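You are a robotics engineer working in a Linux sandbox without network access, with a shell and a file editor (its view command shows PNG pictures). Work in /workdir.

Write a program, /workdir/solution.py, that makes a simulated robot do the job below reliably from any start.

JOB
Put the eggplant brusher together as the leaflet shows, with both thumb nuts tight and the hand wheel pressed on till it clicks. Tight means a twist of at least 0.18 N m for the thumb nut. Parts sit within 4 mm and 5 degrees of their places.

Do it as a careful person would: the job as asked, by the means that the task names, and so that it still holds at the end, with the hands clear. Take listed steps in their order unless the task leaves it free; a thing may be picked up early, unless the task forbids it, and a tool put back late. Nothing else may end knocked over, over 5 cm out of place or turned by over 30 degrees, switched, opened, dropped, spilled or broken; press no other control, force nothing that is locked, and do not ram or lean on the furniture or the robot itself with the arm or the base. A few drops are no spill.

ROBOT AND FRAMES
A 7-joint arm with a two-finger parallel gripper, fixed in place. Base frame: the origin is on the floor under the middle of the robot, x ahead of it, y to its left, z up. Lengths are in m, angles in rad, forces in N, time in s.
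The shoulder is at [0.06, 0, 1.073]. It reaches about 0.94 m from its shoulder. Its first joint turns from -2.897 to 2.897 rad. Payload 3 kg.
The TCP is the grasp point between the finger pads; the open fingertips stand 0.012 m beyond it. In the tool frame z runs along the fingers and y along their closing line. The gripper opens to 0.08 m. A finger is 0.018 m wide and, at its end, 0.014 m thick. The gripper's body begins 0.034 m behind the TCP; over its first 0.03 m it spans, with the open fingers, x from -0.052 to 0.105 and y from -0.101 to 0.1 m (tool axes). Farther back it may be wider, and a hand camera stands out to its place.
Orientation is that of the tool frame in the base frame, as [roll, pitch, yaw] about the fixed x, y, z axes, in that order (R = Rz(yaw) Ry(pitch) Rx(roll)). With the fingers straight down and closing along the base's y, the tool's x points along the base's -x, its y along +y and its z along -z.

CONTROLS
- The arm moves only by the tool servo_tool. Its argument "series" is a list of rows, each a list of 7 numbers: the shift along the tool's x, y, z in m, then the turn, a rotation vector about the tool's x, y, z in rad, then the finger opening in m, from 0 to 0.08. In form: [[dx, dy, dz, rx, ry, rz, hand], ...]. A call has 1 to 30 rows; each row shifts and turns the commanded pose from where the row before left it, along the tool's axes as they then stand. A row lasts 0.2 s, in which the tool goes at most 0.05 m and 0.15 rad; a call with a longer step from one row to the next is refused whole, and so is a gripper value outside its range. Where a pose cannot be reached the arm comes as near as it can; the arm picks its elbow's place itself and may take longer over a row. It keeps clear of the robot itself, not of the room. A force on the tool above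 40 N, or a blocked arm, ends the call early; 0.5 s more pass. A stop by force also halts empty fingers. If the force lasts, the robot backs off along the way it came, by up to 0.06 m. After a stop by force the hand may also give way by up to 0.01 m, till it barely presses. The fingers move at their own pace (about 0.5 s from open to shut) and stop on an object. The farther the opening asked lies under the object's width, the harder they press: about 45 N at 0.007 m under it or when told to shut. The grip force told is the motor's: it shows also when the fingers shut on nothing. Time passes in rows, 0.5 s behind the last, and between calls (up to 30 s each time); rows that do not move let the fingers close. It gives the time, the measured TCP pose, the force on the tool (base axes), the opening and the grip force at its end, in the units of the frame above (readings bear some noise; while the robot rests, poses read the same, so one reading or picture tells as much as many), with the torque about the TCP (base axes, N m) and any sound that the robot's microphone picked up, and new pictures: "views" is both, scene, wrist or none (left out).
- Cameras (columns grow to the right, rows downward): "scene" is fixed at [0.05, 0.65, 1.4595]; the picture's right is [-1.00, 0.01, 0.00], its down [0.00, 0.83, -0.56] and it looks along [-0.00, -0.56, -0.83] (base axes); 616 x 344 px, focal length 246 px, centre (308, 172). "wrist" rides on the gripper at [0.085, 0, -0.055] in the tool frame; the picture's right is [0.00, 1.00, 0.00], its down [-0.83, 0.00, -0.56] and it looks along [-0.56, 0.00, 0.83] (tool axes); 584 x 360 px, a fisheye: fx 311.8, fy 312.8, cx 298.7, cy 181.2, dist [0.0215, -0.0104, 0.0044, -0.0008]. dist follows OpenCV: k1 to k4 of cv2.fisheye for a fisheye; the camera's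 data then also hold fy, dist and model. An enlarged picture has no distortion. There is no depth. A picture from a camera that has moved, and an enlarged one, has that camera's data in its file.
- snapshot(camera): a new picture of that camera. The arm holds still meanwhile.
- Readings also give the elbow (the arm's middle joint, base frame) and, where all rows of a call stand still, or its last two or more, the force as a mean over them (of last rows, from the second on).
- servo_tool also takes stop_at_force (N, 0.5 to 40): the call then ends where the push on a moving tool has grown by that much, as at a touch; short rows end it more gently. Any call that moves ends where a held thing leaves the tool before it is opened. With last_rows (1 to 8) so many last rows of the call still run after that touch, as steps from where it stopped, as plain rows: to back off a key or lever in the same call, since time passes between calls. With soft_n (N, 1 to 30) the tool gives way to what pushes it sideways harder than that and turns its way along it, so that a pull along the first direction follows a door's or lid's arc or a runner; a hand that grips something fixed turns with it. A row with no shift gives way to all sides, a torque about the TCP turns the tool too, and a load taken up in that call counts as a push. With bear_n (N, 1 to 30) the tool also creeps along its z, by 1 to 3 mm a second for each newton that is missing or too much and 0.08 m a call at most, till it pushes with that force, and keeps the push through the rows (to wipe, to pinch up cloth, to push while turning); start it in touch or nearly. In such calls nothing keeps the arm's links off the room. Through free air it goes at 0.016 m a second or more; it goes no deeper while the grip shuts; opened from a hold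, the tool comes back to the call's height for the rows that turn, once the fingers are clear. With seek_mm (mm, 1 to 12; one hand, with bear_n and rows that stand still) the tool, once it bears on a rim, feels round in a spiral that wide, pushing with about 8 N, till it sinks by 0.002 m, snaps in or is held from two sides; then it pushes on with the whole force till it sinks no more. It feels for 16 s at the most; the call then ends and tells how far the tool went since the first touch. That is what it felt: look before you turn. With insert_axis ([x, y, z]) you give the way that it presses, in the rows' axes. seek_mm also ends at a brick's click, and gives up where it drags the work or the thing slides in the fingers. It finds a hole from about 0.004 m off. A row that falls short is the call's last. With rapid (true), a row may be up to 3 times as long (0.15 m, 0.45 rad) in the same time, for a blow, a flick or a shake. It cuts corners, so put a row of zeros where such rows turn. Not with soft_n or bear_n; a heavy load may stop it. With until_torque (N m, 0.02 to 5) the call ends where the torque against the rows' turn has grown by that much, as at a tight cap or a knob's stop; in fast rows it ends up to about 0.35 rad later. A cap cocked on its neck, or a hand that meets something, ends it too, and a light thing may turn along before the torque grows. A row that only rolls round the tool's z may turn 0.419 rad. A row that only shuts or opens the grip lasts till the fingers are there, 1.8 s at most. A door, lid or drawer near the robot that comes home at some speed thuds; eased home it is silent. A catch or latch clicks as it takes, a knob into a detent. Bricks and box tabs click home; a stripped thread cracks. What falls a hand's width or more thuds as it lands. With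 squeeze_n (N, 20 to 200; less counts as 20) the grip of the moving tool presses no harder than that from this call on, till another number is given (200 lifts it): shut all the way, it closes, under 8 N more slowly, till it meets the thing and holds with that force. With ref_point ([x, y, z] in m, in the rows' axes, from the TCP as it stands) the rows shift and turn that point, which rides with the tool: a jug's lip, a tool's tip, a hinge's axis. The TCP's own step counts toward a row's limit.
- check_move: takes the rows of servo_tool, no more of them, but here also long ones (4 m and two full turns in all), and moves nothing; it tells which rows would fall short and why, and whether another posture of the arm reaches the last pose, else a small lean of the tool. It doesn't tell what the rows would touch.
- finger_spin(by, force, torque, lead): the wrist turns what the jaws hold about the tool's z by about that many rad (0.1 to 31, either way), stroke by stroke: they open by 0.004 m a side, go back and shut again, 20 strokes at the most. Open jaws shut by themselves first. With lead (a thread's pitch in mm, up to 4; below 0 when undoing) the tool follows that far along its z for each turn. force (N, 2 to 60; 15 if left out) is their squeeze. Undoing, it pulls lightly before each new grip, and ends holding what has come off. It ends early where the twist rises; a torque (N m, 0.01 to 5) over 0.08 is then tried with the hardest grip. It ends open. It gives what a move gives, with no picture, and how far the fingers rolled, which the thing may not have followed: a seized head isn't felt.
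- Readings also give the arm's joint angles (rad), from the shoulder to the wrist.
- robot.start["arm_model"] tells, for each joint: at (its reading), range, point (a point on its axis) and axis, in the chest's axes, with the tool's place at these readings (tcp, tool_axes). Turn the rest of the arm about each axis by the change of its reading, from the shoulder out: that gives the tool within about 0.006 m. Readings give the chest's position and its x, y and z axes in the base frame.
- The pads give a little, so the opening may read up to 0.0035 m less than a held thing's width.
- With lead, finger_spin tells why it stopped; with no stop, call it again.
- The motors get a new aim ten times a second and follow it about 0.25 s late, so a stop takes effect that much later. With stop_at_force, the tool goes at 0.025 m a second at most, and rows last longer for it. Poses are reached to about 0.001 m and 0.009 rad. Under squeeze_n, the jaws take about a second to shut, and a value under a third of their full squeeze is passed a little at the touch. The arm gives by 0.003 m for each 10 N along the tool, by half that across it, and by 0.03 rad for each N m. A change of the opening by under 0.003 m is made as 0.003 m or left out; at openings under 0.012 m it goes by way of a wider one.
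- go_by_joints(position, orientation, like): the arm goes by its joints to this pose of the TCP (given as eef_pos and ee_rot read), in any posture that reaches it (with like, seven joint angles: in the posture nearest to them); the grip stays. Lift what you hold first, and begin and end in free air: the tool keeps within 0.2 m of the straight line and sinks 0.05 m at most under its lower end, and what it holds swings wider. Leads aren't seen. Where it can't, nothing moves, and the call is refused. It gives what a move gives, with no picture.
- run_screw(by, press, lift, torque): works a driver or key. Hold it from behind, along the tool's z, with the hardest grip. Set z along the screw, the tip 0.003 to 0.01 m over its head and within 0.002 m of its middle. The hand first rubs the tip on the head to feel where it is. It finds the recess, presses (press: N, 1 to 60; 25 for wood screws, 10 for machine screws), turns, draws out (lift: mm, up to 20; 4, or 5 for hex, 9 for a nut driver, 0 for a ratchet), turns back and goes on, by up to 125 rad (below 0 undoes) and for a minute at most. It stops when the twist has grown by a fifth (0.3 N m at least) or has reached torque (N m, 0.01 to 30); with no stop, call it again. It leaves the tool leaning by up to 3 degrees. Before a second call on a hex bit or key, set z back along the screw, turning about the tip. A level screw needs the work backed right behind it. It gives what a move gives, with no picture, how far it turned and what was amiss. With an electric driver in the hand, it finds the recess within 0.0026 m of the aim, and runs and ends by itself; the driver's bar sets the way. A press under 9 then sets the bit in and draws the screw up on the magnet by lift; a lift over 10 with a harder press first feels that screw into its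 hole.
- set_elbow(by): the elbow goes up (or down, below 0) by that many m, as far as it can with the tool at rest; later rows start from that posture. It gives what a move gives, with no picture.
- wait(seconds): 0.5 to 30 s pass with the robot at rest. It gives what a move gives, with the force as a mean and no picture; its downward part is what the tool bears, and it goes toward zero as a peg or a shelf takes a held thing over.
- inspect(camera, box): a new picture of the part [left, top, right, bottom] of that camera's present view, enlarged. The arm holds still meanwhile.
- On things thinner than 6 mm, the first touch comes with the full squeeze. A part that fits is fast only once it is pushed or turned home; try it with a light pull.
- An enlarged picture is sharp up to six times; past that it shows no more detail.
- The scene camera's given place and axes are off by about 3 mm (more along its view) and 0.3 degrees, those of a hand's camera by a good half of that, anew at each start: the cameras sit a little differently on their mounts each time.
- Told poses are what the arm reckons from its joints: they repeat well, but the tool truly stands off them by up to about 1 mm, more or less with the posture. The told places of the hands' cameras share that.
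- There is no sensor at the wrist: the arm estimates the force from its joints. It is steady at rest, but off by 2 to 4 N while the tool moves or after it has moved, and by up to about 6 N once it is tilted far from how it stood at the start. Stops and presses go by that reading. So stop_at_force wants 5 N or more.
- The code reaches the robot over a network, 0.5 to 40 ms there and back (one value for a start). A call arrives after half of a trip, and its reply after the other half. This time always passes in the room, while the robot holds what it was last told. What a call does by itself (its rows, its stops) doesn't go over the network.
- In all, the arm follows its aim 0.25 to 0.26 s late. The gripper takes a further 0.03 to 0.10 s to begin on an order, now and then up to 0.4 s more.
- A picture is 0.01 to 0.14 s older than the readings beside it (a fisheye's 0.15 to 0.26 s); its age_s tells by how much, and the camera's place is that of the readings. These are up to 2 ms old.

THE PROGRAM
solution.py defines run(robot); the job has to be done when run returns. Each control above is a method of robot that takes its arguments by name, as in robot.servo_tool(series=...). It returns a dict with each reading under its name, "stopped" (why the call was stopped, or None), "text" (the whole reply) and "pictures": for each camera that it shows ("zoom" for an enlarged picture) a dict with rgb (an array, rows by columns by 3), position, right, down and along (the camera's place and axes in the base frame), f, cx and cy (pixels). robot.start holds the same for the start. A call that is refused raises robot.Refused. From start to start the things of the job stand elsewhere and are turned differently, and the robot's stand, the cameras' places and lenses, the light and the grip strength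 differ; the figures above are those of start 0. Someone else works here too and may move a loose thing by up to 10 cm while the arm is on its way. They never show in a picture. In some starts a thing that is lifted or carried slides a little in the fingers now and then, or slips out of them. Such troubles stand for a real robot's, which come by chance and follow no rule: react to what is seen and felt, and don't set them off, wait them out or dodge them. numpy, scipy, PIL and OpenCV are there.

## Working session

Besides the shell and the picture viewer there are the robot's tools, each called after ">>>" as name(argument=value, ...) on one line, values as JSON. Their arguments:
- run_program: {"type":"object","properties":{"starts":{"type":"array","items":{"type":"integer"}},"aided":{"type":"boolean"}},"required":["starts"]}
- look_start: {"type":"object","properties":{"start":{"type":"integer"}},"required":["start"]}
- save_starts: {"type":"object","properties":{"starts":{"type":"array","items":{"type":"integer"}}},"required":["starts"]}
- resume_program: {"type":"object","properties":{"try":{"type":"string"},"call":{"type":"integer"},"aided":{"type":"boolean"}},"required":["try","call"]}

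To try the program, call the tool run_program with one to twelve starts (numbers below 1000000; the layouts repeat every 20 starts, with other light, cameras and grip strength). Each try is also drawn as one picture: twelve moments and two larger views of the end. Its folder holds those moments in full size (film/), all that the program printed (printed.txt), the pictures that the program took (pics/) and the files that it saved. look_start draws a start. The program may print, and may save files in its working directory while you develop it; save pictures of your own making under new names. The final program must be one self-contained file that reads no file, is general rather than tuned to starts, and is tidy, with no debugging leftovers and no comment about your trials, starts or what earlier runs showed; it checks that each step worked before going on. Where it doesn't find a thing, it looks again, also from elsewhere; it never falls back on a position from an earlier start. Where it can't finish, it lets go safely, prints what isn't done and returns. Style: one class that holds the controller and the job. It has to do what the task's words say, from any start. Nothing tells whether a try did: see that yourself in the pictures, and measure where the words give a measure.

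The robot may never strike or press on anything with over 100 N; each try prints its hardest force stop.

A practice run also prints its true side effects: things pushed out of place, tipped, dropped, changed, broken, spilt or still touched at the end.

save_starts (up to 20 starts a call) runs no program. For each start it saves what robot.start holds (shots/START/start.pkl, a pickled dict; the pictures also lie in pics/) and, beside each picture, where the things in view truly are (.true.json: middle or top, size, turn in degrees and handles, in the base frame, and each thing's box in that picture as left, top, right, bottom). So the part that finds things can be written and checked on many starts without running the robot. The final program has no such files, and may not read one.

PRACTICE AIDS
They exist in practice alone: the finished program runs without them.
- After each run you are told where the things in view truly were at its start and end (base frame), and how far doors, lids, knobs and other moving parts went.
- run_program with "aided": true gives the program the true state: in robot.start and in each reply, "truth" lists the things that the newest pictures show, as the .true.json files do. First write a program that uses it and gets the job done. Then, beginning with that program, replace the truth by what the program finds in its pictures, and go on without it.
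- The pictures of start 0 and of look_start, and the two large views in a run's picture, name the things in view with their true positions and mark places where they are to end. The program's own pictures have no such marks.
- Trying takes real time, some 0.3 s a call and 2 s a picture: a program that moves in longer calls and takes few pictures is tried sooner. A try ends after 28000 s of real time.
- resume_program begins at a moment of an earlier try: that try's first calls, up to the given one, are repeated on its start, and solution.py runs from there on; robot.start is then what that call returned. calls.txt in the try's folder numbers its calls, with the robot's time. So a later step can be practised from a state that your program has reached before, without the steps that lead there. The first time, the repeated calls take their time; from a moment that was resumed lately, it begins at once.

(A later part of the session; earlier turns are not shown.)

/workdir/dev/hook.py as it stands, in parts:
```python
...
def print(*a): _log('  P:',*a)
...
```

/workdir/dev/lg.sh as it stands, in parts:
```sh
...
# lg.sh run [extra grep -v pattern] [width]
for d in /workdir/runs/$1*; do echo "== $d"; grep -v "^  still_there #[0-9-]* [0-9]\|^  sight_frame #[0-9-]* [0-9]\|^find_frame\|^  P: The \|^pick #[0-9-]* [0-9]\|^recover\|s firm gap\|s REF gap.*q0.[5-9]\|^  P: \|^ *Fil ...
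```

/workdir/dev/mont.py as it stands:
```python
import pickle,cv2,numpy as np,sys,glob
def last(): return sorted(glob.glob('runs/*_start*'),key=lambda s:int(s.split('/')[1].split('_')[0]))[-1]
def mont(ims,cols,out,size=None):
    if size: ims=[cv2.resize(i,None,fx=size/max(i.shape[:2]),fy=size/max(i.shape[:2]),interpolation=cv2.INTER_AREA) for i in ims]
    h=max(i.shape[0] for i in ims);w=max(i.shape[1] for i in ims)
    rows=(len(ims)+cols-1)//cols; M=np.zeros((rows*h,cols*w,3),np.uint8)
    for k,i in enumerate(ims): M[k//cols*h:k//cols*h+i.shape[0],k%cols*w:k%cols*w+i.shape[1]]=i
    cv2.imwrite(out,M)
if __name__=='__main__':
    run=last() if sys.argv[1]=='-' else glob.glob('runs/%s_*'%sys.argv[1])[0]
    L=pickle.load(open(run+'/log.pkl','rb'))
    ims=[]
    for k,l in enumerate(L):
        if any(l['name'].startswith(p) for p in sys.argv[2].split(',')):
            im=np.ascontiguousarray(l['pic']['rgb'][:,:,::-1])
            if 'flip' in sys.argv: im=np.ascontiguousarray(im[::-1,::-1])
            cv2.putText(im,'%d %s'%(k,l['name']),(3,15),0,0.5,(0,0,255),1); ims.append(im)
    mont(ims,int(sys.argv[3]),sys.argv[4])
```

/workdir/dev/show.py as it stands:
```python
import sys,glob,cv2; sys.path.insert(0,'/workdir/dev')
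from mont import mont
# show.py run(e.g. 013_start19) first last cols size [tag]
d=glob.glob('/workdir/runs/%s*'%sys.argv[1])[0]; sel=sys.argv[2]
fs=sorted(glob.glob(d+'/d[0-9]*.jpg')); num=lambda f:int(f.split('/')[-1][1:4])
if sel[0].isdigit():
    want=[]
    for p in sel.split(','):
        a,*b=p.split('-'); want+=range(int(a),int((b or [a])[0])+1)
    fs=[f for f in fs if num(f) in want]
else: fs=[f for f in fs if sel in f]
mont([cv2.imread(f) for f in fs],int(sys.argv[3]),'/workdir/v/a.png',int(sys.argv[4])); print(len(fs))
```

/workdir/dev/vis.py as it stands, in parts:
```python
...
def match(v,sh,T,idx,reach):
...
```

View /workdir/v/a.png

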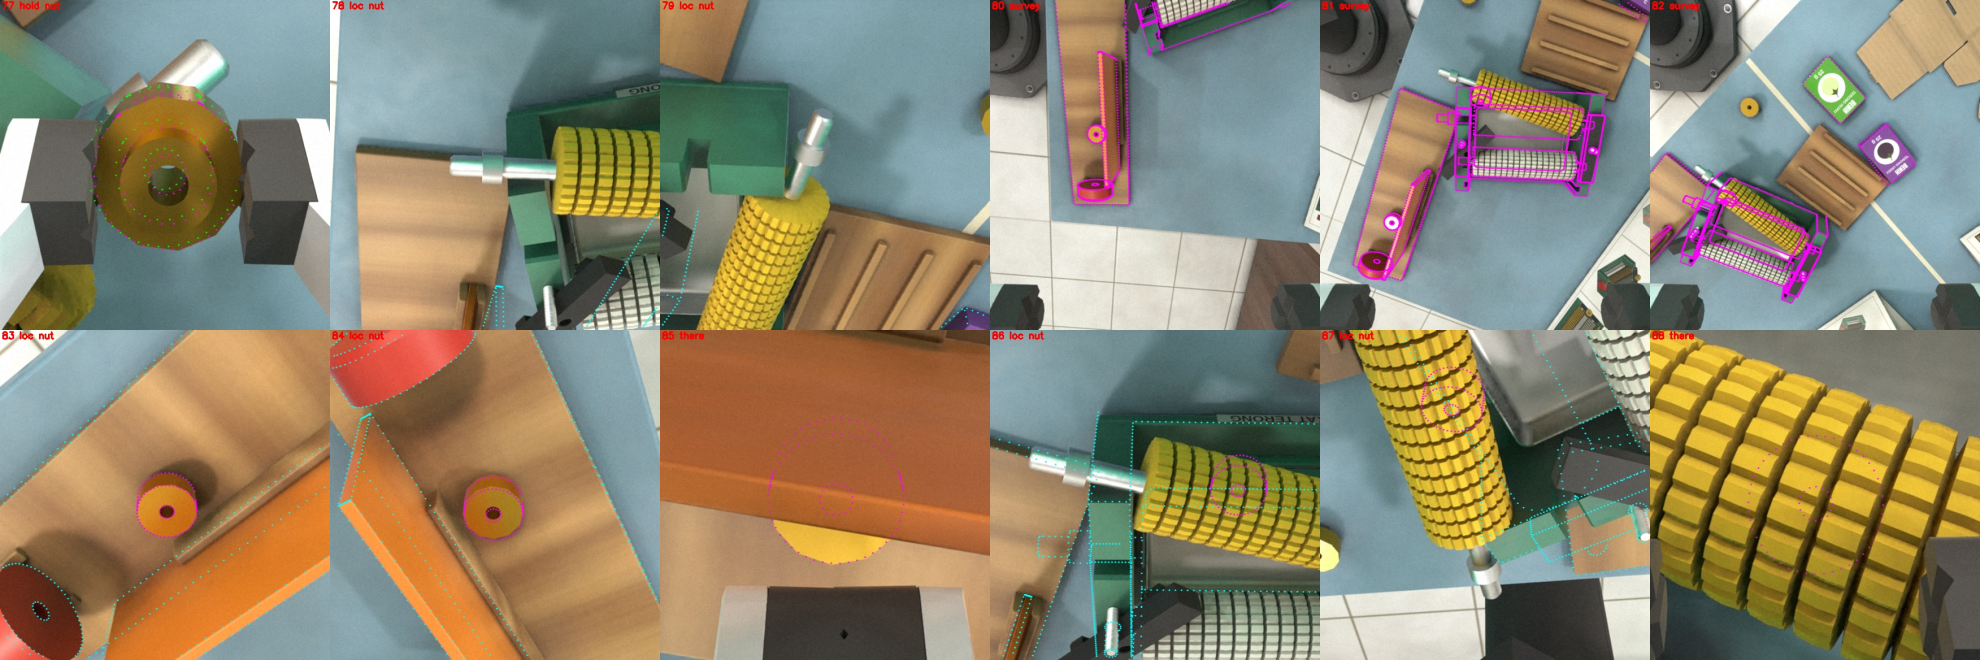

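```bash
cd /workdir; sed -n '/splash guard try 0/,$p' runs/047_start312/log.txt | sed 's/ [0-9.]*s / /; s/  */ /g' | cut -c1-150 | grep -v "^recover\|P: " | head -150
```

```text
--- splash guard try 0 at #405
locate #405-412 guard tilt 0.0 z 7.7 err [-0.6 0.4 0.9] d97
plan_seat #412-412 guard cost 31 lean 15/15 at [-55. 0. 72.] margin 12.0/8.0
 still_there #415-417 [-0.2 -0.2 -0.2 | -0.0 -0.2 0.0]q0.98 f0.74 seen 0.78 d98
 check_hold #420-422 REF gap 5.1 [-0.8 0.1 0.5 | -0.1 -0.1 0.1] q0.63 d99
pick #412-423 
 DROP at row 9 of 30
--- splash guard try 1 at #424
survey #424-434 fra:1 gua:2 boa:8 pac:131 pac:1 d102
locate #434-441 guard tilt 83.8 z 3.3 err [-0.1 0.1 0.6] d104
plan_seat #441-441 guard none
plan_pull #441-441 leeway 14.4 at [87. 61. 70.] move [-31.6 -9.1 0.0 | 0.0 -0.0 7.2]
 still_there #444-446 [-0.5 0.5 0.1 | -0.0 0.2 -0.0]q0.82 f0.35 seen 0.28 d105
 remeasure #461-461 DENIED guard f0.50 q0.07 seen 1.13
survey #461-471 fra:1 gua:1 boa:8 pac:130 pac:1 d108
locate #453-471 frame tilt 0.0 z 0.4 err [-0.8 0.3 1.2] d111
shift_frame #441-471 [681.2 407.3 741.2 | 0.0 0.0 -36.0]
locate #471-478 guard tilt 84.3 z 3.2 err [-0.6 0.5 0.2] d113
plan_seat #478-478 guard none
plan_ledge #478-478 way [ 71. -64. 0.] lean 12
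 still_there #481-483 [-0.1 -0.2 0.6 | 0.1 -0.1 -0.0]q0.78 f0.95 seen 0.95 d114
drag #478-489 
locate #489-496 guard tilt 90.0 z 2.4 err [-0.9 -0.5 1.1] d116
plan_seat #496-496 guard none
plan_ledge #496-496 way [ 93. -84. 0.] lean 20
 still_there #499-501 [0.4 -0.1 1.1 | 0.0 -0.5 0.1]q0.74 f0.95 seen 0.96 d117
drag #496-507 
locate #507-514 guard tilt 90.0 z 2.4 err [-0.6 -0.6 1.1] d119
plan_seat #514-514 guard none
plan_pry #514-514 cost 185 rise 90 roll 60 at [-75. 0. 89.] lean 30 span 24
 still_there #517-519 [-0.4 0.3 -0.6 | 0.1 0.2 0.1]q0.70 f0.90 seen 0.95 d120
 check_hold #523-525 REF gap 4.2 [0.6 -0.1 0.1 | 1.5 -1.5 -0.3] q0.82 d121
pick #514-526 
 sight_frame #530-530 [-1.5 -0.3 -0.0 | 0.0 0.0 -0.1]q0.76 f0.77 seen 0.87 d122
 check_hold #530-532 SLID gap 4.2 [0.4 0.2 0.8 | -1.0 3.9 0.4] q0.92 d123
 check_hold #534-536 SLID gap 4.2 [-0.3 0.2 3.8 | 0.2 -1.4 0.2] q0.95 d124
 check_hold #539-541 firm gap 4.2 [-0.0 -0.0 0.9 | -0.1 -0.0 0.1] q0.86 d125
 check_hold #542-544 firm gap 4.2 [0.0 -0.0 -0.0 | 0.1 0.1 -0.1] q0.84 d126
draw_back #544-545 
 check_hold #547-549 firm gap 4.2 [0.0 -0.0 0.1 | 0.1 -0.0 -0.0] q0.86 d127
 check_hold #550-552 firm gap 4.2 [0.0 0.1 0.0 | -0.1 0.1 -0.0] q0.84 d128
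draw_back #552-553 
 check_hold #555-557 firm gap 4.2 [-0.0 0.1 -0.0 | -0.2 0.0 -0.1] q0.80 d129
 check_hold #558-560 firm gap 4.2 [-0.1 0.0 -0.1 | 0.1 0.0 0.0] q0.82 d130
draw_back #560-561 
 check_hold #563-565 firm gap 4.2 [0.0 -0.1 0.0 | 0.0 0.2 0.1] q0.83 d131
 check_hold #566-568 firm gap 4.2 [0.0 -0.1 0.0 | 0.2 0.2 -0.0] q0.71 d132
draw_back #568-569 
 check_hold #571-573 firm gap 4.2 [-0.1 0.0 -0.0 | -0.1 -0.1 -0.0] q0.73 d133
 check_hold #574-576 firm gap 4.2 [-0.1 0.0 -0.0 | -0.1 -0.0 0.0] q0.82 d134
draw_back #576-577 
 check_hold #579-581 firm gap 4.2 [-0.0 -0.1 -0.0 | 0.1 -0.1 0.0] q0.83 d135
draw_back #581-582 
 check_hold #584-586 firm gap 4.2 [-0.0 0.0 -0.0 | 0.1 -0.0 -0.1] q0.86 d136
 check_hold #587-589 firm gap 4.2 [-0.0 -0.0 -0.0 | -0.0 -0.0 -0.0] q0.84 d137
draw_back #589-590 
slot_in #537-590 SETBACK the splash guard does not go into its slots
 check_hold #591-593 firm gap 4.2 [0.0 -0.0 0.0 | -0.0 0.1 0.1] q0.88 d138
--- splash guard try 2 at #593
 sight_frame #596-596 [0.0 -0.1 0.0 | 0.0 0.0 -0.0]q0.78 f0.74 seen 0.90 d139
 check_hold #596-598 firm gap 4.2 [-0.0 -0.0 -0.0 | 0.0 -0.0 0.0] q0.89 d140
 check_hold #600-602 firm gap 4.2 [0.0 0.0 0.0 | -0.1 -0.1 -0.1] q0.84 d141
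 check_hold #605-607 firm gap 4.2 [0.1 0.0 0.1 | -0.0 0.1 -0.1] q0.77 d142
 check_hold #608-610 firm gap 4.2 [0.0 0.1 0.0 | 0.1 0.0 -0.1] q0.75 d143
draw_back #610-611 
 check_hold #613-615 firm gap 4.2 [-0.1 -0.1 -0.1 | 0.3 -0.0 0.1] q0.74 d144
 check_hold #616-618 firm gap 4.2 [-0.0 0.0 -0.0 | 0.1 0.0 -0.1] q0.86 d145
draw_back #618-619 
 check_hold #621-623 firm gap 4.2 [0.0 -0.0 0.0 | -0.1 0.2 0.1] q0.85 d146
 check_hold #624-626 firm gap 4.2 [0.0 0.0 0.0 | -0.0 0.1 -0.0] q0.81 d147
draw_back #626-627 
 check_hold #629-631 firm gap 4.2 [0.1 0.1 0.1 | -0.1 0.2 -0.0] q0.83 d148
 check_hold #632-634 firm gap 4.2 [0.0 0.0 0.0 | 0.0 -0.1 -0.0] q0.82 d149
draw_back #634-635 
 check_hold #637-639 firm gap 4.2 [-0.0 -0.1 -0.0 | 0.1 -0.2 0.1] q0.81 d150
 check_hold #640-642 firm gap 4.2 [-0.1 0.1 -0.1 | -0.0 -0.1 -0.1] q0.82 d151
draw_back #642-643 
 check_hold #645-647 firm gap 4.2 [0.1 0.0 0.0 | -0.3 0.4 0.3] q0.74 d152
 check_hold #648-650 firm gap 4.2 [-0.0 -0.1 -0.0 | 0.0 0.0 -0.3] q0.62 d153
slot_in #603-650 short -1.8
 sight_frame #660-660 [-0.1 -0.0 -0.1 | 0.0 -0.0 -0.0]q0.80 f0.66 seen 1.87 d154
confirm #653-660 splash guard [0.7 -0.9 -0.9 | -1.5 -2.3 0.3] q0.33 f0.59 seen 1.56 d156
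calls 660 cpu 171
```

```bash
cd /workdir; sed -n '/^def fit_edges/,$p' dev/c_vision.py
```

```text
def fit_edges(views, kind, T, pivot, spread, around, reaches=(5, 3.5, 2.5, 1.5, 1, 0.6, 0.4), mount=None):
    """Moves a pose till the model's edges lie on those of the views; gives it with the share that do.

    spread: how far it may plausibly shift (mm) along and turn (degrees) about the axes of pivot.
    reaches: how far (mm) to look for an edge in each round. With a mount, that is fitted too, in place.
    """
    sigma = np.r_[np.array(spread[:3]) * MM, np.radians(spread[3:]), [] if mount is None else [3 * MM] * 3 + [0.004] * 3]
    x, local, quality = np.zeros(len(sigma)), inv(pivot) @ T, 0.0
    for count, reach in enumerate(reaches):
        if count % 3 == 0:
            shown = [(v, i) for v in views for i in [visible_edges(v, kind, T, around)] if len(i) > 5]
        if not shown:
            break
        rows = []
        for view, index in shown:
            pixels = float(np.clip(reach * MM * pixels_per_m(view, T[:3, 3]), 2, 30))
            points, offset, worth, g = match_edges(view, kind, T, index, pixels)
            A, C = pivot[:3, :3], view.T[:3, :3]
            rows.append(np.c_[offset, worth, np.full(len(g), pixels), g @ A,
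                              np.cross(points - apply(pivot, x[:3]), g) @ A,
                              -g @ C, -np.cross(points - view.T[:3, 3], g) @ C])
        rows = np.vstack(rows)
        offset, worth, pixels, J = rows[:, 0], rows[:, 1], rows[:, 2], rows[:, 3:3 + len(x)]
        step = np.zeros(len(x))
        for share in (1, 2, 3, 3):
            w = worth / (1 + ((offset - J @ step) * share / pixels) ** 2) ** 2 / 4
            step = np.linalg.solve(J.T @ (J * w[:, None]) + np.diag(sigma ** -2), J.T @ (w * offset) - x / sigma ** 2)
        x += step
        T = pivot @ pose(x[:3], turn(x[3:6])) @ local
        quality = float(np.mean(worth * (np.abs(offset - J @ step) < np.maximum(pixels * 0.75, 1.2))))
        if mount is not None:
            mount[:] = mount @ pose(step[6:9], turn(step[9:]))
            for view in views:
                view.T = view.told @ mount
    return unspun(kind, T, pivot @ local), quality


def unspun(kind, T, like):
    """A round thing's pose without the spin about its own axis that it has against another pose."""
    if kind.axis is None:
        return T
    old, new = like[:3, kind.axis], T[:3, kind.axis]
    return pose(T[:3, 3], turn(unit(np.cross(old, new)) * np.radians(attitude_gap(kind, like, T))) @ like[:3, :3])


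def edge_tally(views, kind, T, around):
    """How many edge points of the model the views bear out, and how many should show."""
    matched = count = 0
    for view in views:
        index = visible_edges(view, kind, T, around)
        if len(index):
            reach = max(2.0, 0.8 * MM * pixels_per_m(view, T[:3, 3]))
            _, offset, worth, _ = match_edges(view, kind, T, index, reach)
            matched, count = matched + (worth * (np.abs(offset) < reach)).sum(), count + len(index)
    return np.array([matched, count])


def has_room(kind, T, others):
    """Whether a thing can be at a pose without cutting into another; holders are drawn too coarsely to tell."""
    solid = [(t.kind.blocks, t.T) for t in others if t.kind.colour not in ("wood", "any")]
    return not solid or kind.colour == "wood" or clearance(T[None], kind.blocks, gather(solid))[0] > -0.005


def measure(views, maps, kind, T, others, spread):
    """Fits a lying thing near a pose; the score joins the agreement of its outline and of its edges."""
    around = [(t.kind.blocks, t.T) for t in others]
    T, quality = fit_edges(views, kind, T, pose(apply(T, kind.middle)), spread, around)
    filled, seen = agreement(maps, kind, T)
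    return Bag(T=T, score=(filled + quality) / 2 + favour(kind, T), filled=filled, quality=quality, seen=seen,
               denied=seen > 0.3 and filled * max(0.7 / seen, 1) + 2 * quality < 0.65)


def colour_patches(m, kind, level):
    """Where a view shows most of the kind's colour on the bench, as (amount, map, point)."""
    width = max(3, int(0.6 * kind.size * m.scale * pixels_per_m(m.view, on_level(m.view, m.view.centre, level))))
    own = m.own * cv2.resize(np.float32(m.view.field), m.own.shape[::-1])
    amount = cv2.blur(own, (width, width), borderType=cv2.BORDER_CONSTANT)
    for _ in range(4):
        _, value, _, at = cv2.minMaxLoc(amount)
        cv2.circle(amount, at, int(1.3 * width), 0, -1)
        if value > 0.04:
            yield value, m, on_level(m.view, np.array(at) / m.scale, level + kind.height / 2)


def jostle(views, maps, kind, best, others, merit):
    """Improves a poor fit by trying poses all round it, for a thing may have come to rest at any slant."""
    chance = np.random.default_rng(0)
    for _ in range(80):
        if best.quality > 0.78 and merit(best) > 0.8:
            break
        middle, scale = apply(best.T, kind.middle), chance.uniform(0.3, 1)
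        trials = [pose(middle + chance.normal(0, 0.1 * scale * kind.size, 3), turn(chance.normal(0, 0.35 * scale, 3)))
                  @ shifted(best.T, -middle) for _ in range(6)]
        fit = measure(views, maps, kind, max(trials, key=lambda T: agreement(maps, kind, T)[0]), others, FREE)
        best = max(best, fit, key=merit)
    return best


def first_guesses(maps, kind, level, heights, wanted):
    """The most promising poses at the patches of a kind's colour; wanted tells which points are worth a try."""
    def promise(T, height):
        filled, seen = agreement(maps, kind, T)
        return filled + favour(kind, T) + 0.1 * min(seen, 1.5) - 0.5 * abs(height), T

    tried, starts = [], []
    for _, m, point in sorted((p for m in maps for p in colour_patches(m, kind, level)), key=lambda p: -p[0]):
        if not wanted(point) or len(tried) == 10 or sum(norm(point - p) < kind.size / 2 for p in tried) > 1:
            continue
        tried.append(point)
        for T in likely_poses(m, kind, point, level):
            middle = apply(T, kind.middle)
            u, v = np.clip(project(m.view, middle), 0, np.array(m.view.shape[::-1]) - 1).astype(int)
            ray = m.view.T[:3, 3] - middle
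            if m.view.field[v, u]:
                starts.append(max((promise(shifted(T, ray * h / ray[2]), h) for h in heights), key=lambda s: s[0]))
    starts.sort(key=lambda s: -s[0])
    return [T for value, T in starts[:6] if value > max(starts[0][0] - 0.2, 0.15)]


def detect(views, kind, others, level, spread, heights=(0,), guess=None, least=FOUND, thorough=False, avoid=(),
           like=None):
    """Searches the views for a thing of a kind; the best find with at least some score, if there is one.

    With a guess of its pose it looks only near that, else anywhere but near the points to avoid.
    like: an earlier pose of a thing that can't have been turned right round since.
    """
    def wanted(point):
        if guess is None:
            return all(norm((point - other)[:2]) > kind.size / 2 for other in avoid)
        return norm((point - apply(guess, kind.middle))[:2]) < 0.03 + kind.size / 2

    def possible(fit):
        sunk = spread is LOOSE and apply(fit.T, kind.corners)[:, 2].min() < level - 0.012
        return not sunk and has_room(kind, fit.T, others)

    def merit(fit):
        return fit.score + 0.1 * min(fit.seen, 1.5) - 0.3 * (not possible(fit))

    maps = [shrink(v, kind, others, level) for v in views]
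    starts = first_guesses(maps, kind, level, heights, wanted) + [guess] * (guess is not None)
    if not starts:
        return None
    best = max((measure(views, maps, kind, T, others, spread) for T in starts), key=merit)
    if spread is LOOSE and least < SURE and (thorough or 0.3 < best.score < SURE):
        best = jostle(views, maps, kind, best, others, merit)
    if kind.twin is not None:
        around = [(t.kind.blocks, t.T) for t in others]
        gain = edge_tally(views, kind, best.T @ kind.twin, around) - edge_tally(views, kind, best.T, around)
        if gain[0] > 0.4 * gain[1] if like is None else attitude_gap(kind, best.T, like) > 90:
            best = measure(views, maps, kind, best.T @ kind.twin, others, spread)
    return best if best.score > least and best.seen > 0.3 and possible(best) else None


def follow_hold(view, kind, known, tool, around, doubt):
    """The pose of a thing between the fingers, and the share of its edges that bear it out.

    It counts as still at the known pose unless another fits better by the doubt, and by more the less that
    one lies straight below it.
    """
    def share(T):
        matched, count = edge_tally([view], kind, T, around)
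        return matched / max(count, expected, 1)

    def worth(T):
        slide = apply(T @ inv(known), tool[:3, 3]) - tool[:3, 3]
        odd = norm(slide - UP * min(slide[2], 0)) / MM + attitude_gap(kind, T, known) / (1 + sag / 2)
        return share(T) - min(0.015 * odd, 0.12)

    expected, sag = edge_tally([view], kind, known, around)[1], kind.sag
    firm = fit_edges([view], kind, known, tool, (0.3, 0.3, 0.3, 0.4, 0.5, 0.4), around, (1.5, 1, 0.6))[0]
    starts = [drawn(0, 0, z, angles(x=tip)) for tip, z in product({0, sag, -sag}, (0, 4, 8))]
    fits = [fit_edges([view], kind, tool @ start @ inv(tool) @ known, tool, (1, 0.5, 3, 1 + sag, 2, 1), around,
                      (3, 2.5, 1.5, 1, 0.6, 0.4))[0] for start in starts]
    starts = [drawn(0, 0, 0, angles(y=swing)) for swing in (0, 8, -8)]
    if max(map(share, fits)) < 0.65:
        starts += [drawn(x, 0, z, angles(y=swing)) for x, z, swing in product((0, 7, -7), (0, 6), (0, 15, -15, 28, -28))]
    fits += [fit_edges([view], kind, tool @ start @ inv(tool) @ known, tool, (4, 0.5, 4, 1 + sag, 8, 1), around)[0]
             for start in starts]
    if max(map(share, fits)) < 0.8:
        fits += [fit_edges([view], kind, known @ drawn(0, way * y, 0), tool, (4, 0.5, 4, 1, 4, 1), around)[0]
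                 for y in range(12, kind.slide + 1, 7) for way in (1, -1)]
    slid = max(fits, key=worth)
    T = slid if worth(slid) > max(share(firm) + doubt, 0.3) else firm
    return T, share(T)


def bench_points(view, level):
    """Where a view shows the blue bench top."""
    v, u = np.nonzero(cv2.erode(np.uint8(view.masks["bench"]), np.ones((7, 7), np.uint8))[::2, ::2])
    return on_level(view, np.c_[u, v] * 2.0, level)[:, :2]


def find_leaflet(views, centre, back):
    """The pose of the leaflet's lower edge: a white strip with bench before it, behind the centre."""
    best = 0, None
    for skew in np.arange(-24, 24.1, 1.5):
        R = angles(z=skew) @ np.c_[np.cross(back, UP), back, UP]
        x, y = np.meshgrid(np.arange(-0.4, 0.4, 0.005), np.arange(0.05, 0.3, 0.002))
        points = centre + np.dstack([x, y, 0 * x]) @ R.T
        edge = has_colour(views, "bench", points)[:-3] & has_colour(views, "white", points)[3:]
        _, value, _, (i, j) = cv2.minMaxLoc(cv2.blur(np.float32(edge), (85, 3), borderType=cv2.BORDER_CONSTANT))
        if value > best[0]:
            best = value, pose(points[j + 2, i], R)
    return best[1] if best[0] > 0.25 else None
```

```bash
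cd /workdir; python3 dev/show.py 047_start312 121-126,137,152-156 4 480
```

```text
12
```

View /workdir/v/a.png

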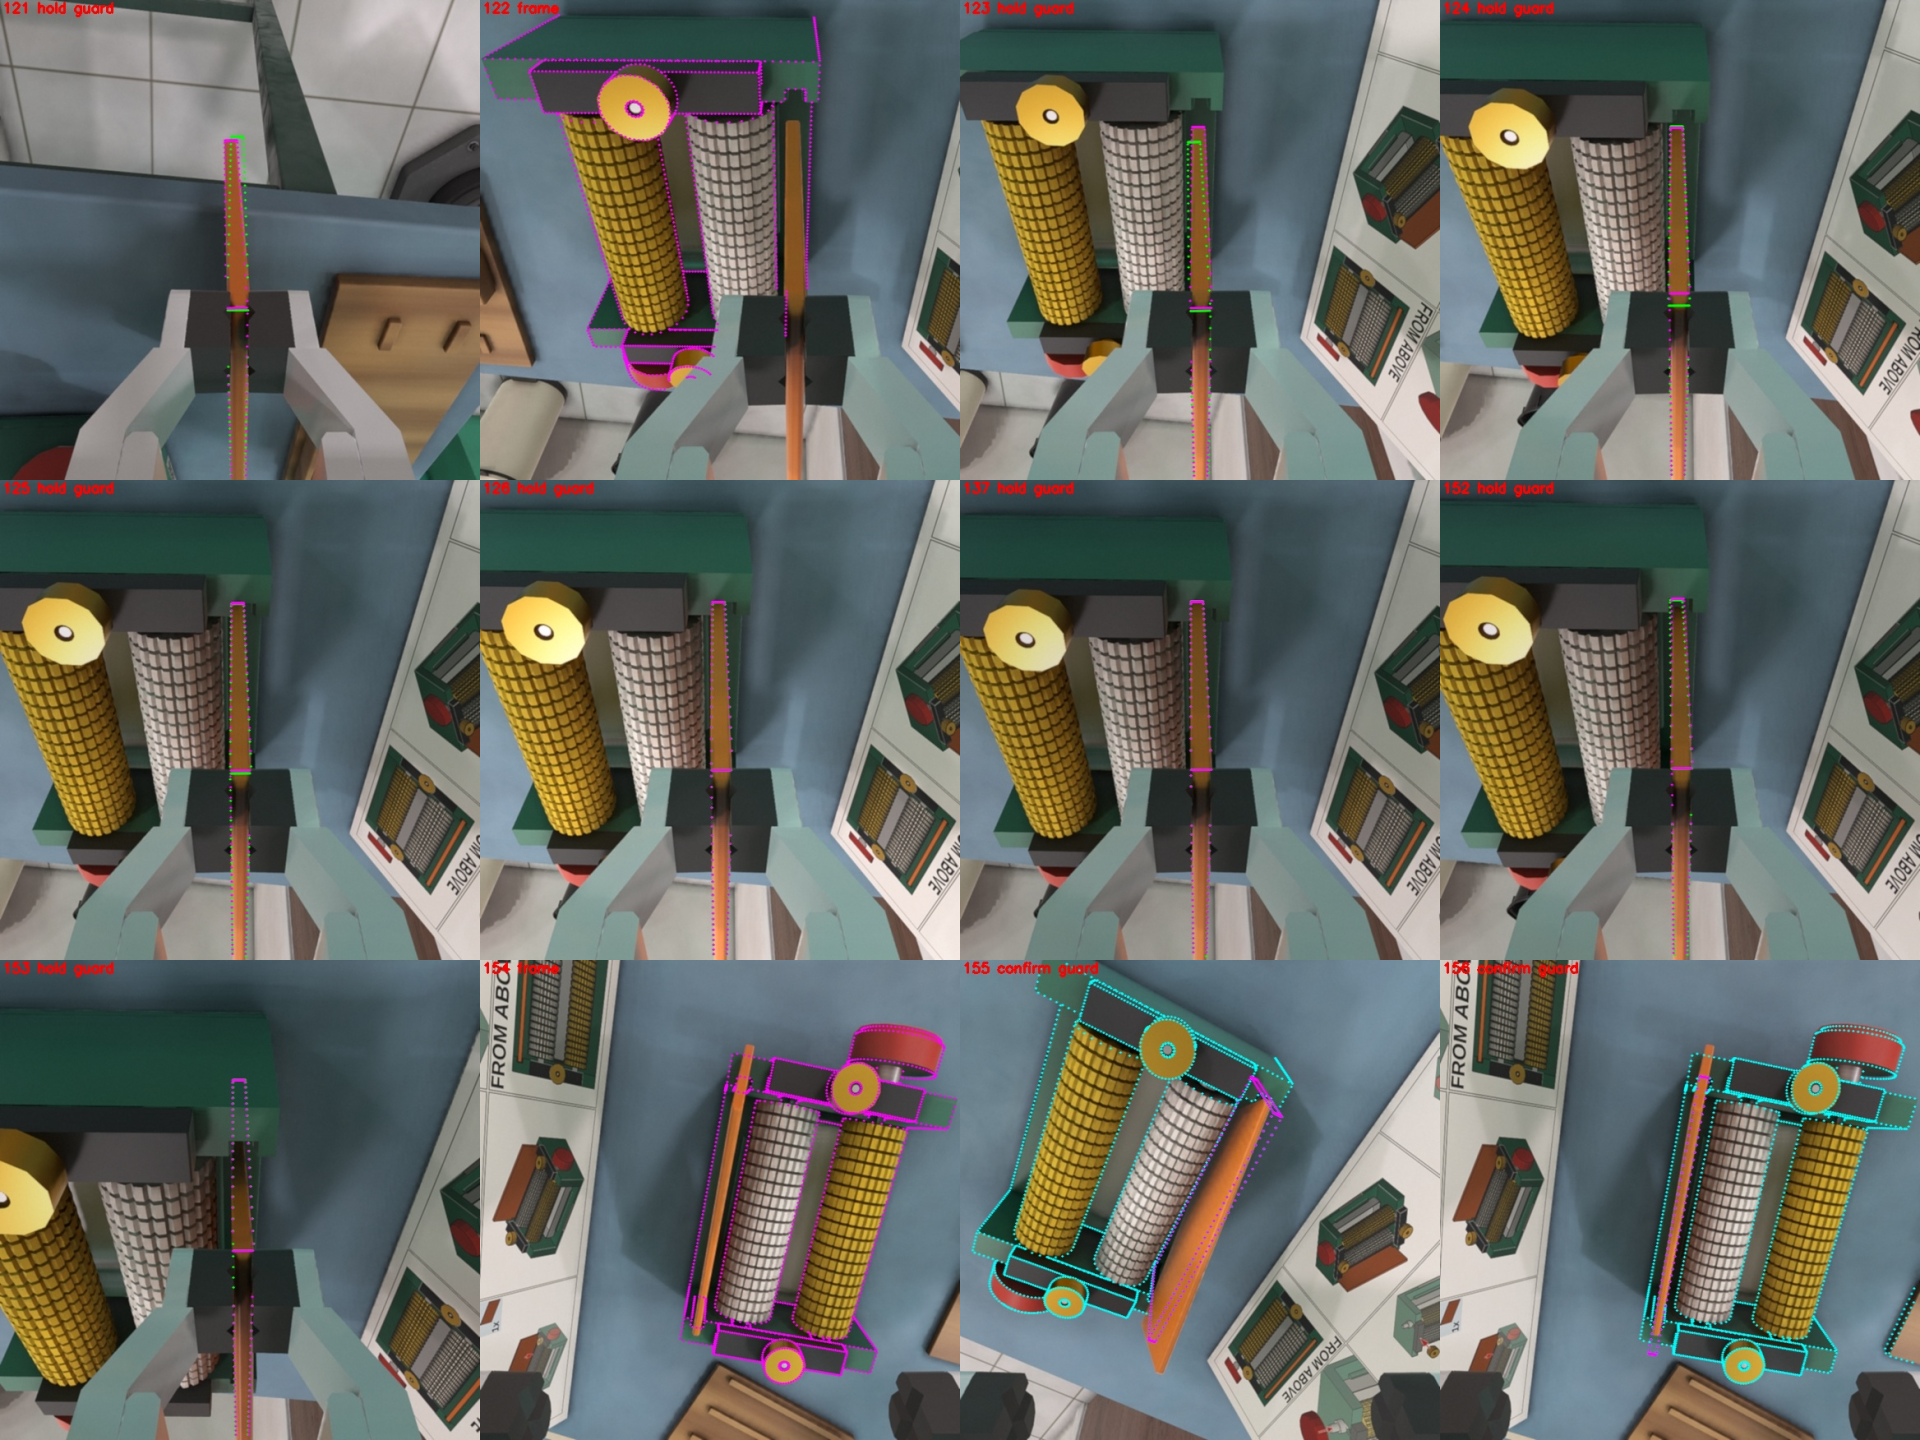

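```bash
cd /workdir; cat dev/b_parts.py
```

```text
# ---------------------------------------------------------------- the hand and the parts

def fingers(opening):
    half = opening / MM / 2
    return [row for s in (1, -1) for row in ((-9, 9, s * half, s * (half + 14), -10, 12),
                                             (-10, 10, s * (half + 4), s * (half + 21), -20, -10),
                                             (-11, 11, s * (half + 8), s * (half + 27), -36, -20))]


def hand(opening):
    return blocks(fingers(opening) + [(-20, 20, -102, 102, -115, -35), (-53, -20, -17, 17, -90, -45),
                                      (20, 75, -7, 7, -105, -68), (72, 111, -16, 16, -92, -48),
                                      (-50, 50, -50, 50, -260, -95)])


def grips(width, points, headings, base=np.eye(3), back=0):
    """Grips on a part: at each (x, y, z, cost), closing along each heading, swung round the closing line.

    back: how far the TCP stays short of the point, along the fingers.
    """
    swings = [0, 8, -8] + [s * a for a in range(15, 180, 15) for s in (1, -1)] + [180]
    turns = [base @ angles(z=heading) @ angles(y=swing) @ DOWN for heading, swing in product(headings, swings)]
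    return [(drawn(x, y, z, R) @ drawn(0, 0, -back), cost, width * MM) for (x, y, z, cost), R in product(points, turns)]


def part(colour, painted, bulk, spacing, steel=(), holes=(), rests=(np.eye(3),), yaws=180, axis=None, twin=None,
         holds=(), crisp_from=-99, steady=0, fewest=1, sag=0, slide=0):
    """A kind of thing: its solids (painted in its colour, or bare steel), its blocks and its edge points.

    spacing, fewest: how far apart its edge points are, and how many the shortest edge has.
    rests: the ways it can lie, best first. axis: 0 or 2 if it is round about its x or z.
    twin: the turn that makes it look almost the same. holds: its grips.
    crisp_from: the height under which its edges are too rounded to measure by.
    steady: from how many degrees of tilt it falls back onto its rest.
    sag, slide: how far it may hang over sideways in the fingers (degrees), and slide along its y (mm).
    """
    solids = list(painted) + list(steel)
    samples, bare = [], []
    for owner, edges in [(s, s.edges) for s in solids] + [(None, h) for h in holes]:
        for a, b, first, second in edges:
            n = max(fewest, int(norm(b - a) / (spacing * MM)))
            points = a + (np.arange(n)[:, None] + 0.5) / n * (b - a)
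            points = points[points[:, 2] > crisp_from * MM]
            for other in solids:
                if owner is not None and other is not owner:
                    points = points[(other.offsets - points @ other.normals.T).min(1) < -0.4 * MM]
            samples += [(p, unit(b - a), first, second) for p in points]
            bare += [any(owner is s for s in steel)] * len(points)
    points, tangents, first, second = np.array(samples).transpose(1, 0, 2)
    corners = np.vstack([s.corners for s in solids])
    low, high = corners.min(0), corners.max(0)
    return Bag(colour=colour, colours={colour}, solids=solids, painted=painted, blocks=blocks(bulk), corners=corners,
               middle=(low + high) / 2, size=(high - low).max(), height=(high - low)[2],
               rests=rests, steady=steady, yaws=yaws, axis=axis, twin=twin, sag=sag, slide=slide, points=points,
               tangents=tangents, bare=np.array(bare), first=first, second=second, sharp=(first * second).sum(1) < 0.7,
               grips=np.array([g[0] for g in holds]), costs=np.array([g[1] for g in holds], float),
               widths=np.array([g[2] for g in holds]))


def joined(kind, other, at):
    """How a kind of thing looks with another one seated on it."""
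    def placed(solids):
        return [Bag(corners=apply(at, s.corners), normals=s.normals @ R.T, offsets=s.offsets + s.normals @ R.T @ at[:3, 3])
                for s in solids]

    R = at[:3, :3]
    whole = Bag(**vars(kind))
    whole.colours = kind.colours | other.colours
    whole.solids, whole.painted = kind.solids + placed(other.solids), kind.painted + placed(other.painted)
    added = dict(points=apply(at, other.points), tangents=other.tangents @ R.T, first=other.first @ R.T,
                 second=other.second @ R.T, sharp=other.sharp, bare=np.ones_like(other.bare))
    for name, rows in added.items():
        setattr(whole, name, np.concatenate([getattr(kind, name), rows]))
    return whole


def frame_part():
    solids, bulk = [box(-96, 96, -70, 70, 0, 10)], [(-96, 96, -70, 70, 0, 10)]
    for s in (1, -1):
        solids += [box(s * 78, s * 96, -70, 55.5, 10, 55), box(s * 78, s * 96, 55.5, 70, 10, 30),
                   box(s * 84, s * 96, 55.5, 64.5, 30, 74), box(s * 78, s * 96, 64.5, 70, 30, 74)]
        solids += [box(s * 78, s * 96, a, b, 55, 74) for a, b in ((-70, -35.7), (-22.3, 22.3), (35.7, 55.5))]
        solids += [box(s * 93, s * 96, y - 6.7, y + 6.7, 55, 74) for y in (-29, 29) if (s, y) != (1, -29)]
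        bulk += [(s * 78, s * 96, -70, 55.5, 0, 74), (s * 84, s * 96, 55.5, 70, 0, 74), (s * 78, s * 84, 64.5, 70, 0, 74),
                 (s * 84, s * 90, -3, 3, 74, 102), (-50, 50, s * 46, s * 50, 10, 14)]
    studs = [cylinder(3, 74, 102, centre=(x, 0), sides=12) for x in (87, -87)]
    holds = grips(18, [(x, y, 70, 0) for x in (87, -87) for y in (-59, 0, 61)], (90, 270))
    return part("green", solids, bulk, 3, steel=studs, twin=pose(R=angles(z=180)), crisp_from=1, holds=holds)


def pan_part():
    outline = [(70, -41), (70, 41), (66.5, 44.5), (-66.5, 44.5), (-70, 41), (-70, -41), (-66.5, -44.5), (66.5, -44.5)]
    bulk = [(-70.5, 70.5, -44.5, 44.5, 0, 1)]
    holds = []
    for s in (1, -1):
        bulk += [(-70.5, 70.5, s * 43.5, s * 44.5, 0, 22), (s * 69.5, s * 70.5, -44.5, 44.5, 0, 22)]
        holds += grips(3, [(x, s * 44, z, abs(x) / 2 + 3 * (z - 17)) for x in (0, 15, -15, 30, -30, 45, -45)
                           for z in (17, 20)], (0, 180))
        holds += grips(3, [(s * 70, y, 19, 25 + abs(y) / 2) for y in (0, 20, -20)], (90, 270))
    return part("white", [prism(outline, 0, 22)], bulk, 2, holds=holds, crisp_from=21.5, sag=5)


def brush_part(colour, end):
    driven = end > 107
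    steel = [cylinder(5, -92, end, ALONG_X, sides=16)] + [cylinder(8, 97.5, 107.5, ALONG_X, sides=16)] * driven
    bulk = [(-72, 72, -y, y, -z, z) for y, z in ((20.7, 6), (18.5, 12), (12, 18.5), (6, 20.7))]
    points = [(x, 0, z, abs(x) / 2 + z - 3) for x in (0, 15, -15, 30, -30, 45, -45) for z in (3, 6)]
    holds = [g for roll in (0, 10, -10, 20, -20, 30, -30) for g in grips(
        41, [(*angles(x=roll) @ p[:3], p[3]) for p in points], (0, 180), base=angles(x=roll))]
    return part(colour, [cylinder(20.7, -72, 72, ALONG_X)], bulk + [(-92, end, -5, 5, -5, 5)], 3, steel=steel,
                axis=0, twin=pose(R=angles(z=180)) if driven else None, holds=holds)


def keeper_part():
    bulk = [(-9, 9, -45, 45, 8, 20), (-5, 5, 24.2, 33.8, 0, 8), (-5, 5, -33.8, -24.2, 0, 8)]
    along = (0, 6, -6, 14, -14, 22, -22, 30, -30, 38, -38)
    holds = grips(18, [(0, y, z, abs(y) + 2 * abs(z - 20.5)) for y in along for z in (10, 16, 20.5)], (90, 270))
    holds += grips(18, [(0, y, 4, 20 + abs(y)) for y in along[:7]], (90, 270))
    holds += grips(12, [(x, y, 14, 20) for x in (8, -8) for y in (0, 10, -10)], (0, 180), base=angles(x=90))
    holds += grips(67.6, [(0, 0, z, 30) for z in (-2, -5)], (0, 180))  # over both lugs
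    return part("dark", [box(*row) for row in bulk], bulk, 1.5, yaws=360, holes=[hole(4, 20, 1), hole(4, 8, -1)],
                rests=(np.eye(3), angles(x=90), angles(y=90), angles(y=180)),
                twin=drawn(0, 0, 28, angles(y=180)), holds=holds, slide=47)


def nut_part():
    bulk = [(-13.3, 13.3, -6, 6, 4, 16), (-6, 6, -13.3, 13.3, 4, 16), (-10, 10, -10, 10, 4, 16), (-7, 7, -7, 7, 0, 4)]
    holds = [g for z, back, cost in ((10, 6, 0), (10, 9, 8), (5, 9, 20))
             for g in grips(26.5, [(0, 0, z, cost)], range(0, 360, 10), back=back)]
    return part("brass", [cylinder(13.2, 4, 16), cylinder(8, 0, 4)], bulk, 1.5, yaws=360, axis=2, holds=holds,
                rests=(np.eye(3), angles(y=90), angles(y=180), angles(y=45)),
                steady=15, holes=[hole(3.3, 16, 1), hole(3.3, 0, -1)], twin=drawn(0, 0, 20, angles(y=180)))


def wheel_part():
    bulk = [(0, 19, -y, y, -z, z) for y, z in ((27, 9), (23.5, 16), (16, 23.5), (9, 27))]
    holds = [g for roll, (x, back, cost) in product(range(0, 360, 15), ((9, 2, 0), (13, 2, 5), (5, 2, 5), (13, 6, 15), (5, 6, 15)))
             for g in grips(53.5, [(x, 0, 0, cost)], (0, 180), angles(x=roll), back)]
    return part("red", [cylinder(26.8, 0, 16, ALONG_X, sides=32), cylinder(24, 16, 19, ALONG_X, sides=32)], bulk, 2,
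                rests=(np.eye(3), angles(y=-90), angles(y=90)), yaws=360, holes=[hole(5.1, 0, -1, ALONG_X)],
                axis=0, twin=drawn(19, 0, 0, angles(z=180)), holds=holds, steady=8)


def guard_part():
    bulk = [(-83, 83, -2.5, 2.5, 0, 85)]
    holds = [g for side, heading in ((-1, 0), (1, 180)) for g in grips(  # off its middle, the camera sees one end whole
        5, [(side * x, 0, z, abs(x - 35) / 2 + z - 72) for x in (*range(-65, 66, 20), 75, -75) for z in (72, 79)], [heading])]
    return part("orange", [box(-82.6, 82.6, -2.45, 2.45, 0.3, 84.7)], bulk, 4, fewest=20,
                rests=(np.eye(3), angles(x=90)), holds=holds)


def plain_part(colour, bulk):
    return part(colour, [box(*bulk[0])], bulk, 5)


ALONG_X = np.array([[0.0, 0, 1], [1, 0, 0], [0, 1, 0]])
PARTS = {
    "frame": frame_part(),
    "guard": guard_part(),
    "wheel": wheel_part(),
    "drive brush": brush_part("yellow", 122.5),
    "short brush": brush_part("white", 92),
    "pan": pan_part(),
    "keeper": keeper_part(),
    "nut": nut_part(),
    "board": plain_part("wood", [(-165, 165, -47, 47, 0, 8), (-59, 59, 23, 39, 0, 24), (115, 145, -28, 20, 0, 18)]),
    "packet": plain_part("print", [(-26, 26, -40, 40, 0, 18)]),
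}
WRIST = blocks([(-80, 80, -80, 80, -75, 75)])
LEAFLET = plain_part("any", [(-215, 215, 0, 6, 0, 315)])
ROLLER_REST = plain_part("wood", [(-75, 75, -58, 58, 0, 13)])


def seat(name, kind, point, turns, depth, way=(0, 0, -1), slant=MOST_LEAN, slack=4):
    """A place on the frame: the poses that a part may take there, and the way and depth by which it goes in.

    slant: how far the fingers may be off plumb there. slack: how far short the hand may bring it.
    """
    return Bag(name=name, kind=PARTS[kind], poses=np.array([drawn(*point, R) for R in turns]),
               depth=depth * MM, way=np.array(way, float), entry=np.array(way) * -(depth + 8) * MM,
               slant=slant, slack=slack * MM)


EITHER_WAY = [angles(z=0), angles(z=180)]
ROLLED = [angles(x=a) for a in range(-40, 41, 10)]
ANY_HEADING = [angles(z=a) for a in range(0, 360, 30)]
SEATS = [
    seat("dirt pan", "pan", (0, 0, 10), EITHER_WAY, 6, slack=6),
    seat("drive brush", "drive brush", (0, -29, 60), ROLLED, 19),
    seat("short brush", "short brush", (0, 29, 60), [a @ b for a, b in product(EITHER_WAY, ROLLED)], 19),
    seat("right keeper", "keeper", (87, 0, 66), EITHER_WAY, 28, slack=6),
    seat("left keeper", "keeper", (-87, 0, 66), EITHER_WAY, 28, slack=6),
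    seat("right thumb nut", "nut", (87, 0, 86), ANY_HEADING, 16, slant=4, slack=11),
    seat("left thumb nut", "nut", (-87, 0, 86), ANY_HEADING, 16, slant=4, slack=11),
    seat("hand wheel", "wheel", (107.5, -29, 60), [angles(x=a) for a in range(0, 360, 15)], 15, (-1, 0, 0), slack=10),
    seat("splash guard", "guard", (0, 60, 30), EITHER_WAY, 44, slack=6),
]
KIT = ["frame", "guard", "board", "wheel", "drive brush", "short brush", "pan", "keeper", "keeper", "nut", "nut",
       "packet", "packet"]
```

```bash
cd /workdir; cat > dev/cs2.py <<'E'
import re,glob,collections,sys
import numpy as np
D=collections.defaultdict(list)
for f in sorted(glob.glob('/workdir/runs/*/log.txt')):
    r=f.split('/')[-2]
    if int(r[:3])<int(sys.argv[1]): continue
    for l in open(f):
        m=re.match(r'confirm #\S+ \S+s (.*?) \[(.*)\] q(\S+) f(\S+) seen (\S+)',l)
        if m: D[m[1].replace('right ','').replace('left ','')].append((float(m[3]),float(m[4]),float(m[5]),r,m[2]))
for k,v in D.items():
    q=np.array([x[:3] for x in v]); print(k,len(v),'q',np.percentile(q[:,0],[0,2,10,50]).round(2),'f',np.percentile(q[:,1],[0,2,10,50]).round(2),'seen',q[:,2].min())
    for x in sorted(v)[:3]: print('    ',x)
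E
python3 dev/cs2.py 30; grep -n "def favour" -A10 dev/c_vision.py; cat dev/a_geometry.py | sed -n '/^def clearance/,/^def /p'; cat dev/x_drop.py
```

```text
splash guard 55 q [0.33 0.64 0.76 0.86] f [0.04 0.17 0.26 0.66] seen 0.77
     (0.33, 0.59, 1.56, '047_start312', '0.7 -0.9 -0.9 | -1.5 -2.3 0.3')
     (0.63, 0.7, 1.18, '039_start305', '0.6 -0.2 -1.2 | -0.2 -1.1 0.0')
     (0.71, 0.62, 1.69, '032_start272', '0.3 1.4 -0.6 | 0.5 -0.2 0.0')
dirt pan 70 q [0.77 0.81 0.89 0.96] f [0.7  0.72 0.78 0.84] seen 1.78
     (0.77, 0.88, 1.85, '047_start315', '1.4 1.1 -1.4 | 0.8 -0.3 -0.1')
     (0.8, 0.85, 1.88, '039_start298', '-0.3 0.1 -0.6 | 0.7 -0.0 -0.3')
     (0.83, 0.86, 1.85, '036_start287', '0.5 -0.0 -0.7 | -0.6 0.3 0.7')
drive brush 70 q [0.82 0.82 0.85 0.89] f [0.85 0.86 0.88 0.89] seen 1.95
     (0.82, 0.89, 1.99, '032_start272', '1.1 0.1 -0.1 | 0.0 0.2 0.1')
     (0.82, 0.9, 1.97, '036_start281', '0.8 -0.5 0.6 | 0.0 0.4 0.2')
     (0.83, 0.88, 1.97, '042_start307', '0.6 -0.9 -0.1 | 0.0 0.3 0.1')
short brush 69 q [0.73 0.75 0.85 0.91] f [0.29 0.35 0.68 0.84] seen 0.33
     (0.73, 0.87, 0.9, '047_start315', '1.0 0.7 -1.4 | -0.0 -0.1 -0.2')
     (0.74, 0.78, 0.68, '039_start291', '0.3 0.1 1.2 | 0.0 0.0 -0.2')
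     (0.77, 0.85, 0.72, '039_start298', '-0.7 0.9 0.6 | -0.0 -0.2 0.2')
keeper 137 q [0.74 0.78 0.83 0.89] f [0.48 0.56 0.67 0.76] seen 1.14
     (0.74, 0.55, 1.34, '032_start272', '-0.7 0.2 0.3 | 0.0 -0.9 -0.8')
     (0.76, 0.55, 1.47, '032_start268', '-0.1 0.1 -0.2 | -0.0 0.3 0.4')
     (0.77, 0.74, 1.82, '036_start281', '0.2 -0.7 -0.3 | 0.1 -0.2 -0.5')
thumb nut 134 q [0.65 0.81 0.88 0.93] f [0.5  0.78 0.83 0.89] seen 1.1
     (0.65, 0.77, 1.88, '032_start272', '0.8 -0.5 0.7 | -1.2 -0.1 -0.0')
     (0.74, 0.78, 1.1, '041_start295', '-0.1 -0.3 0.6 | -0.3 0.5 0.0')
     (0.8, 0.84, 1.89, '035_start279', '-0.3 -0.2 -0.2 | -0.5 -0.3 -0.0')
hand wheel 65 q [0.76 0.76 0.79 0.83] f [0.85 0.88 0.91 0.94] seen 1.95
     (0.76, 0.93, 1.96, '035_start266', '-0.8 0.5 0.2 | -0.0 -0.7 0.3')
     (0.76, 0.93, 1.97, '031_start247', '-1.1 -0.5 -0.2 | 0.0 -0.1 -0.1')
     (0.76, 0.94, 1.97, '033_start268', '-1.0 0.2 -0.2 | 0.0 -0.9 -0.2')
195:def favour(kind, T):
196-    """A thing most likely lies its usual way."""
197-    return 0.05 * (T[2, 2] > 0.95 or kind.axis == 0 and abs(T[2, 0]) < 0.2)
198-
199-
200-def attitude_gap(kind, A, B):
201-    """The angle in degrees between two poses of a thing; a round thing's own spin doesn't count."""
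202-    if kind.axis is None:
203-        return np.degrees(norm(turn_vector(A[:3, :3].T @ B[:3, :3])))
204-    return np.degrees(np.arccos(np.clip(A[:3, kind.axis] @ B[:3, kind.axis], -1, 1)))
205-
def clearance(poses, body, around):
    """For each pose of a body its distance from the blocks around, up to 0.03; below 0 it overlaps."""
    R = np.einsum("nji,mjk->nmki", poses[:, :3, :3], around.axes)
    offset = np.einsum("nji,nmj->nmi", poses[:, :3, :3], around.centres - poses[:, None, :3, 3])
    between = offset[:, :, None] - body.centres
    spread = np.abs(R)
    gaps = np.maximum(
        (np.abs(between) - body.halves - np.einsum("nmki,mk->nmi", spread, around.halves)[:, :, None]).max(3),
        (np.abs(between @ R.swapaxes(2, 3)) - body.halves @ spread.swapaxes(2, 3) - around.halves[:, None]).max(3))
    n, m, k = np.nonzero(gaps < 0.01)
    edgewise = unit(np.cross(np.eye(3)[None, :, None], R[n, m][:, None]).reshape(-1, 9, 3))
    more = (np.abs(edgewise @ between[n, m, k][..., None]) - np.abs(edgewise) @ body.halves[k][..., None]
            - np.abs(edgewise @ R[n, m].swapaxes(1, 2)) @ around.halves[m][..., None])[..., 0]
    gaps[n, m, k] = np.maximum(gaps[n, m, k], np.where(norm(edgewise, axis=2) > 0.5, more, -1).max(1))
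    return np.minimum(gaps.min((1, 2)), 0.03)


def behind_blocks(around, points, eye):

# ---- experiment: drop the guard in its first carry
_DROP=[True]; STOP_AFTER=False
_oldcarry=Assembler.carry; _oldcall=Assembler.call
def _carry(s,target):
    if s.held is s.guard and _DROP[0]:
        _DROP[0]=False; rng=np.random.default_rng(int(abs(s.frame.T[0,3])*1e7))
        def call(control,**k):
            if control=='servo_tool':
                n=len(k['series']); i=int(rng.integers(1,max(min(n-1,13),2))); _log('   DROP at row %d of %d'%(i,n))
                k['series']=[r if j<i else r[:6]+[0.011] for j,r in enumerate(k['series'][:i+4])]
                del s.call; _oldcall(s,control,**k); s.aim=s.tool; s.lose_hold()
            return _oldcall(s,control,**k)
        s.call=call
    return _oldcarry(s,target)
Assembler.carry=_carry
_oldnm=Assembler.next_move
class _Done(Exception): pass
def _nm(s,t,seat):
    if t is s.guard and not _DROP[0] and STOP_AFTER:
        _log('LANDED frame',_fmt(inv(s.frame.T)@t.T),'board',_fmt(inv(s.board.T)@t.T))
        d={k:getattr(s,k) for k in('mount','bench','outline','station','centre','area','gains','camera','arm','chest','shoulder','lens','aim','opening')}
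        d['things']=[(t.T,t.seat and t.seat.name,t.home,t.dropped) for t in s.things]; d['leaflet']=s.leaflet.T; d['fixtures']=[f.T for f in s.fixtures]; d['n']=s.robot.n
        _pickle.dump(d,open('state_%d.pkl'%s.robot.n,'wb')); raise _Done()
    return _oldnm(s,t,seat)
Assembler.next_move=_nm
```

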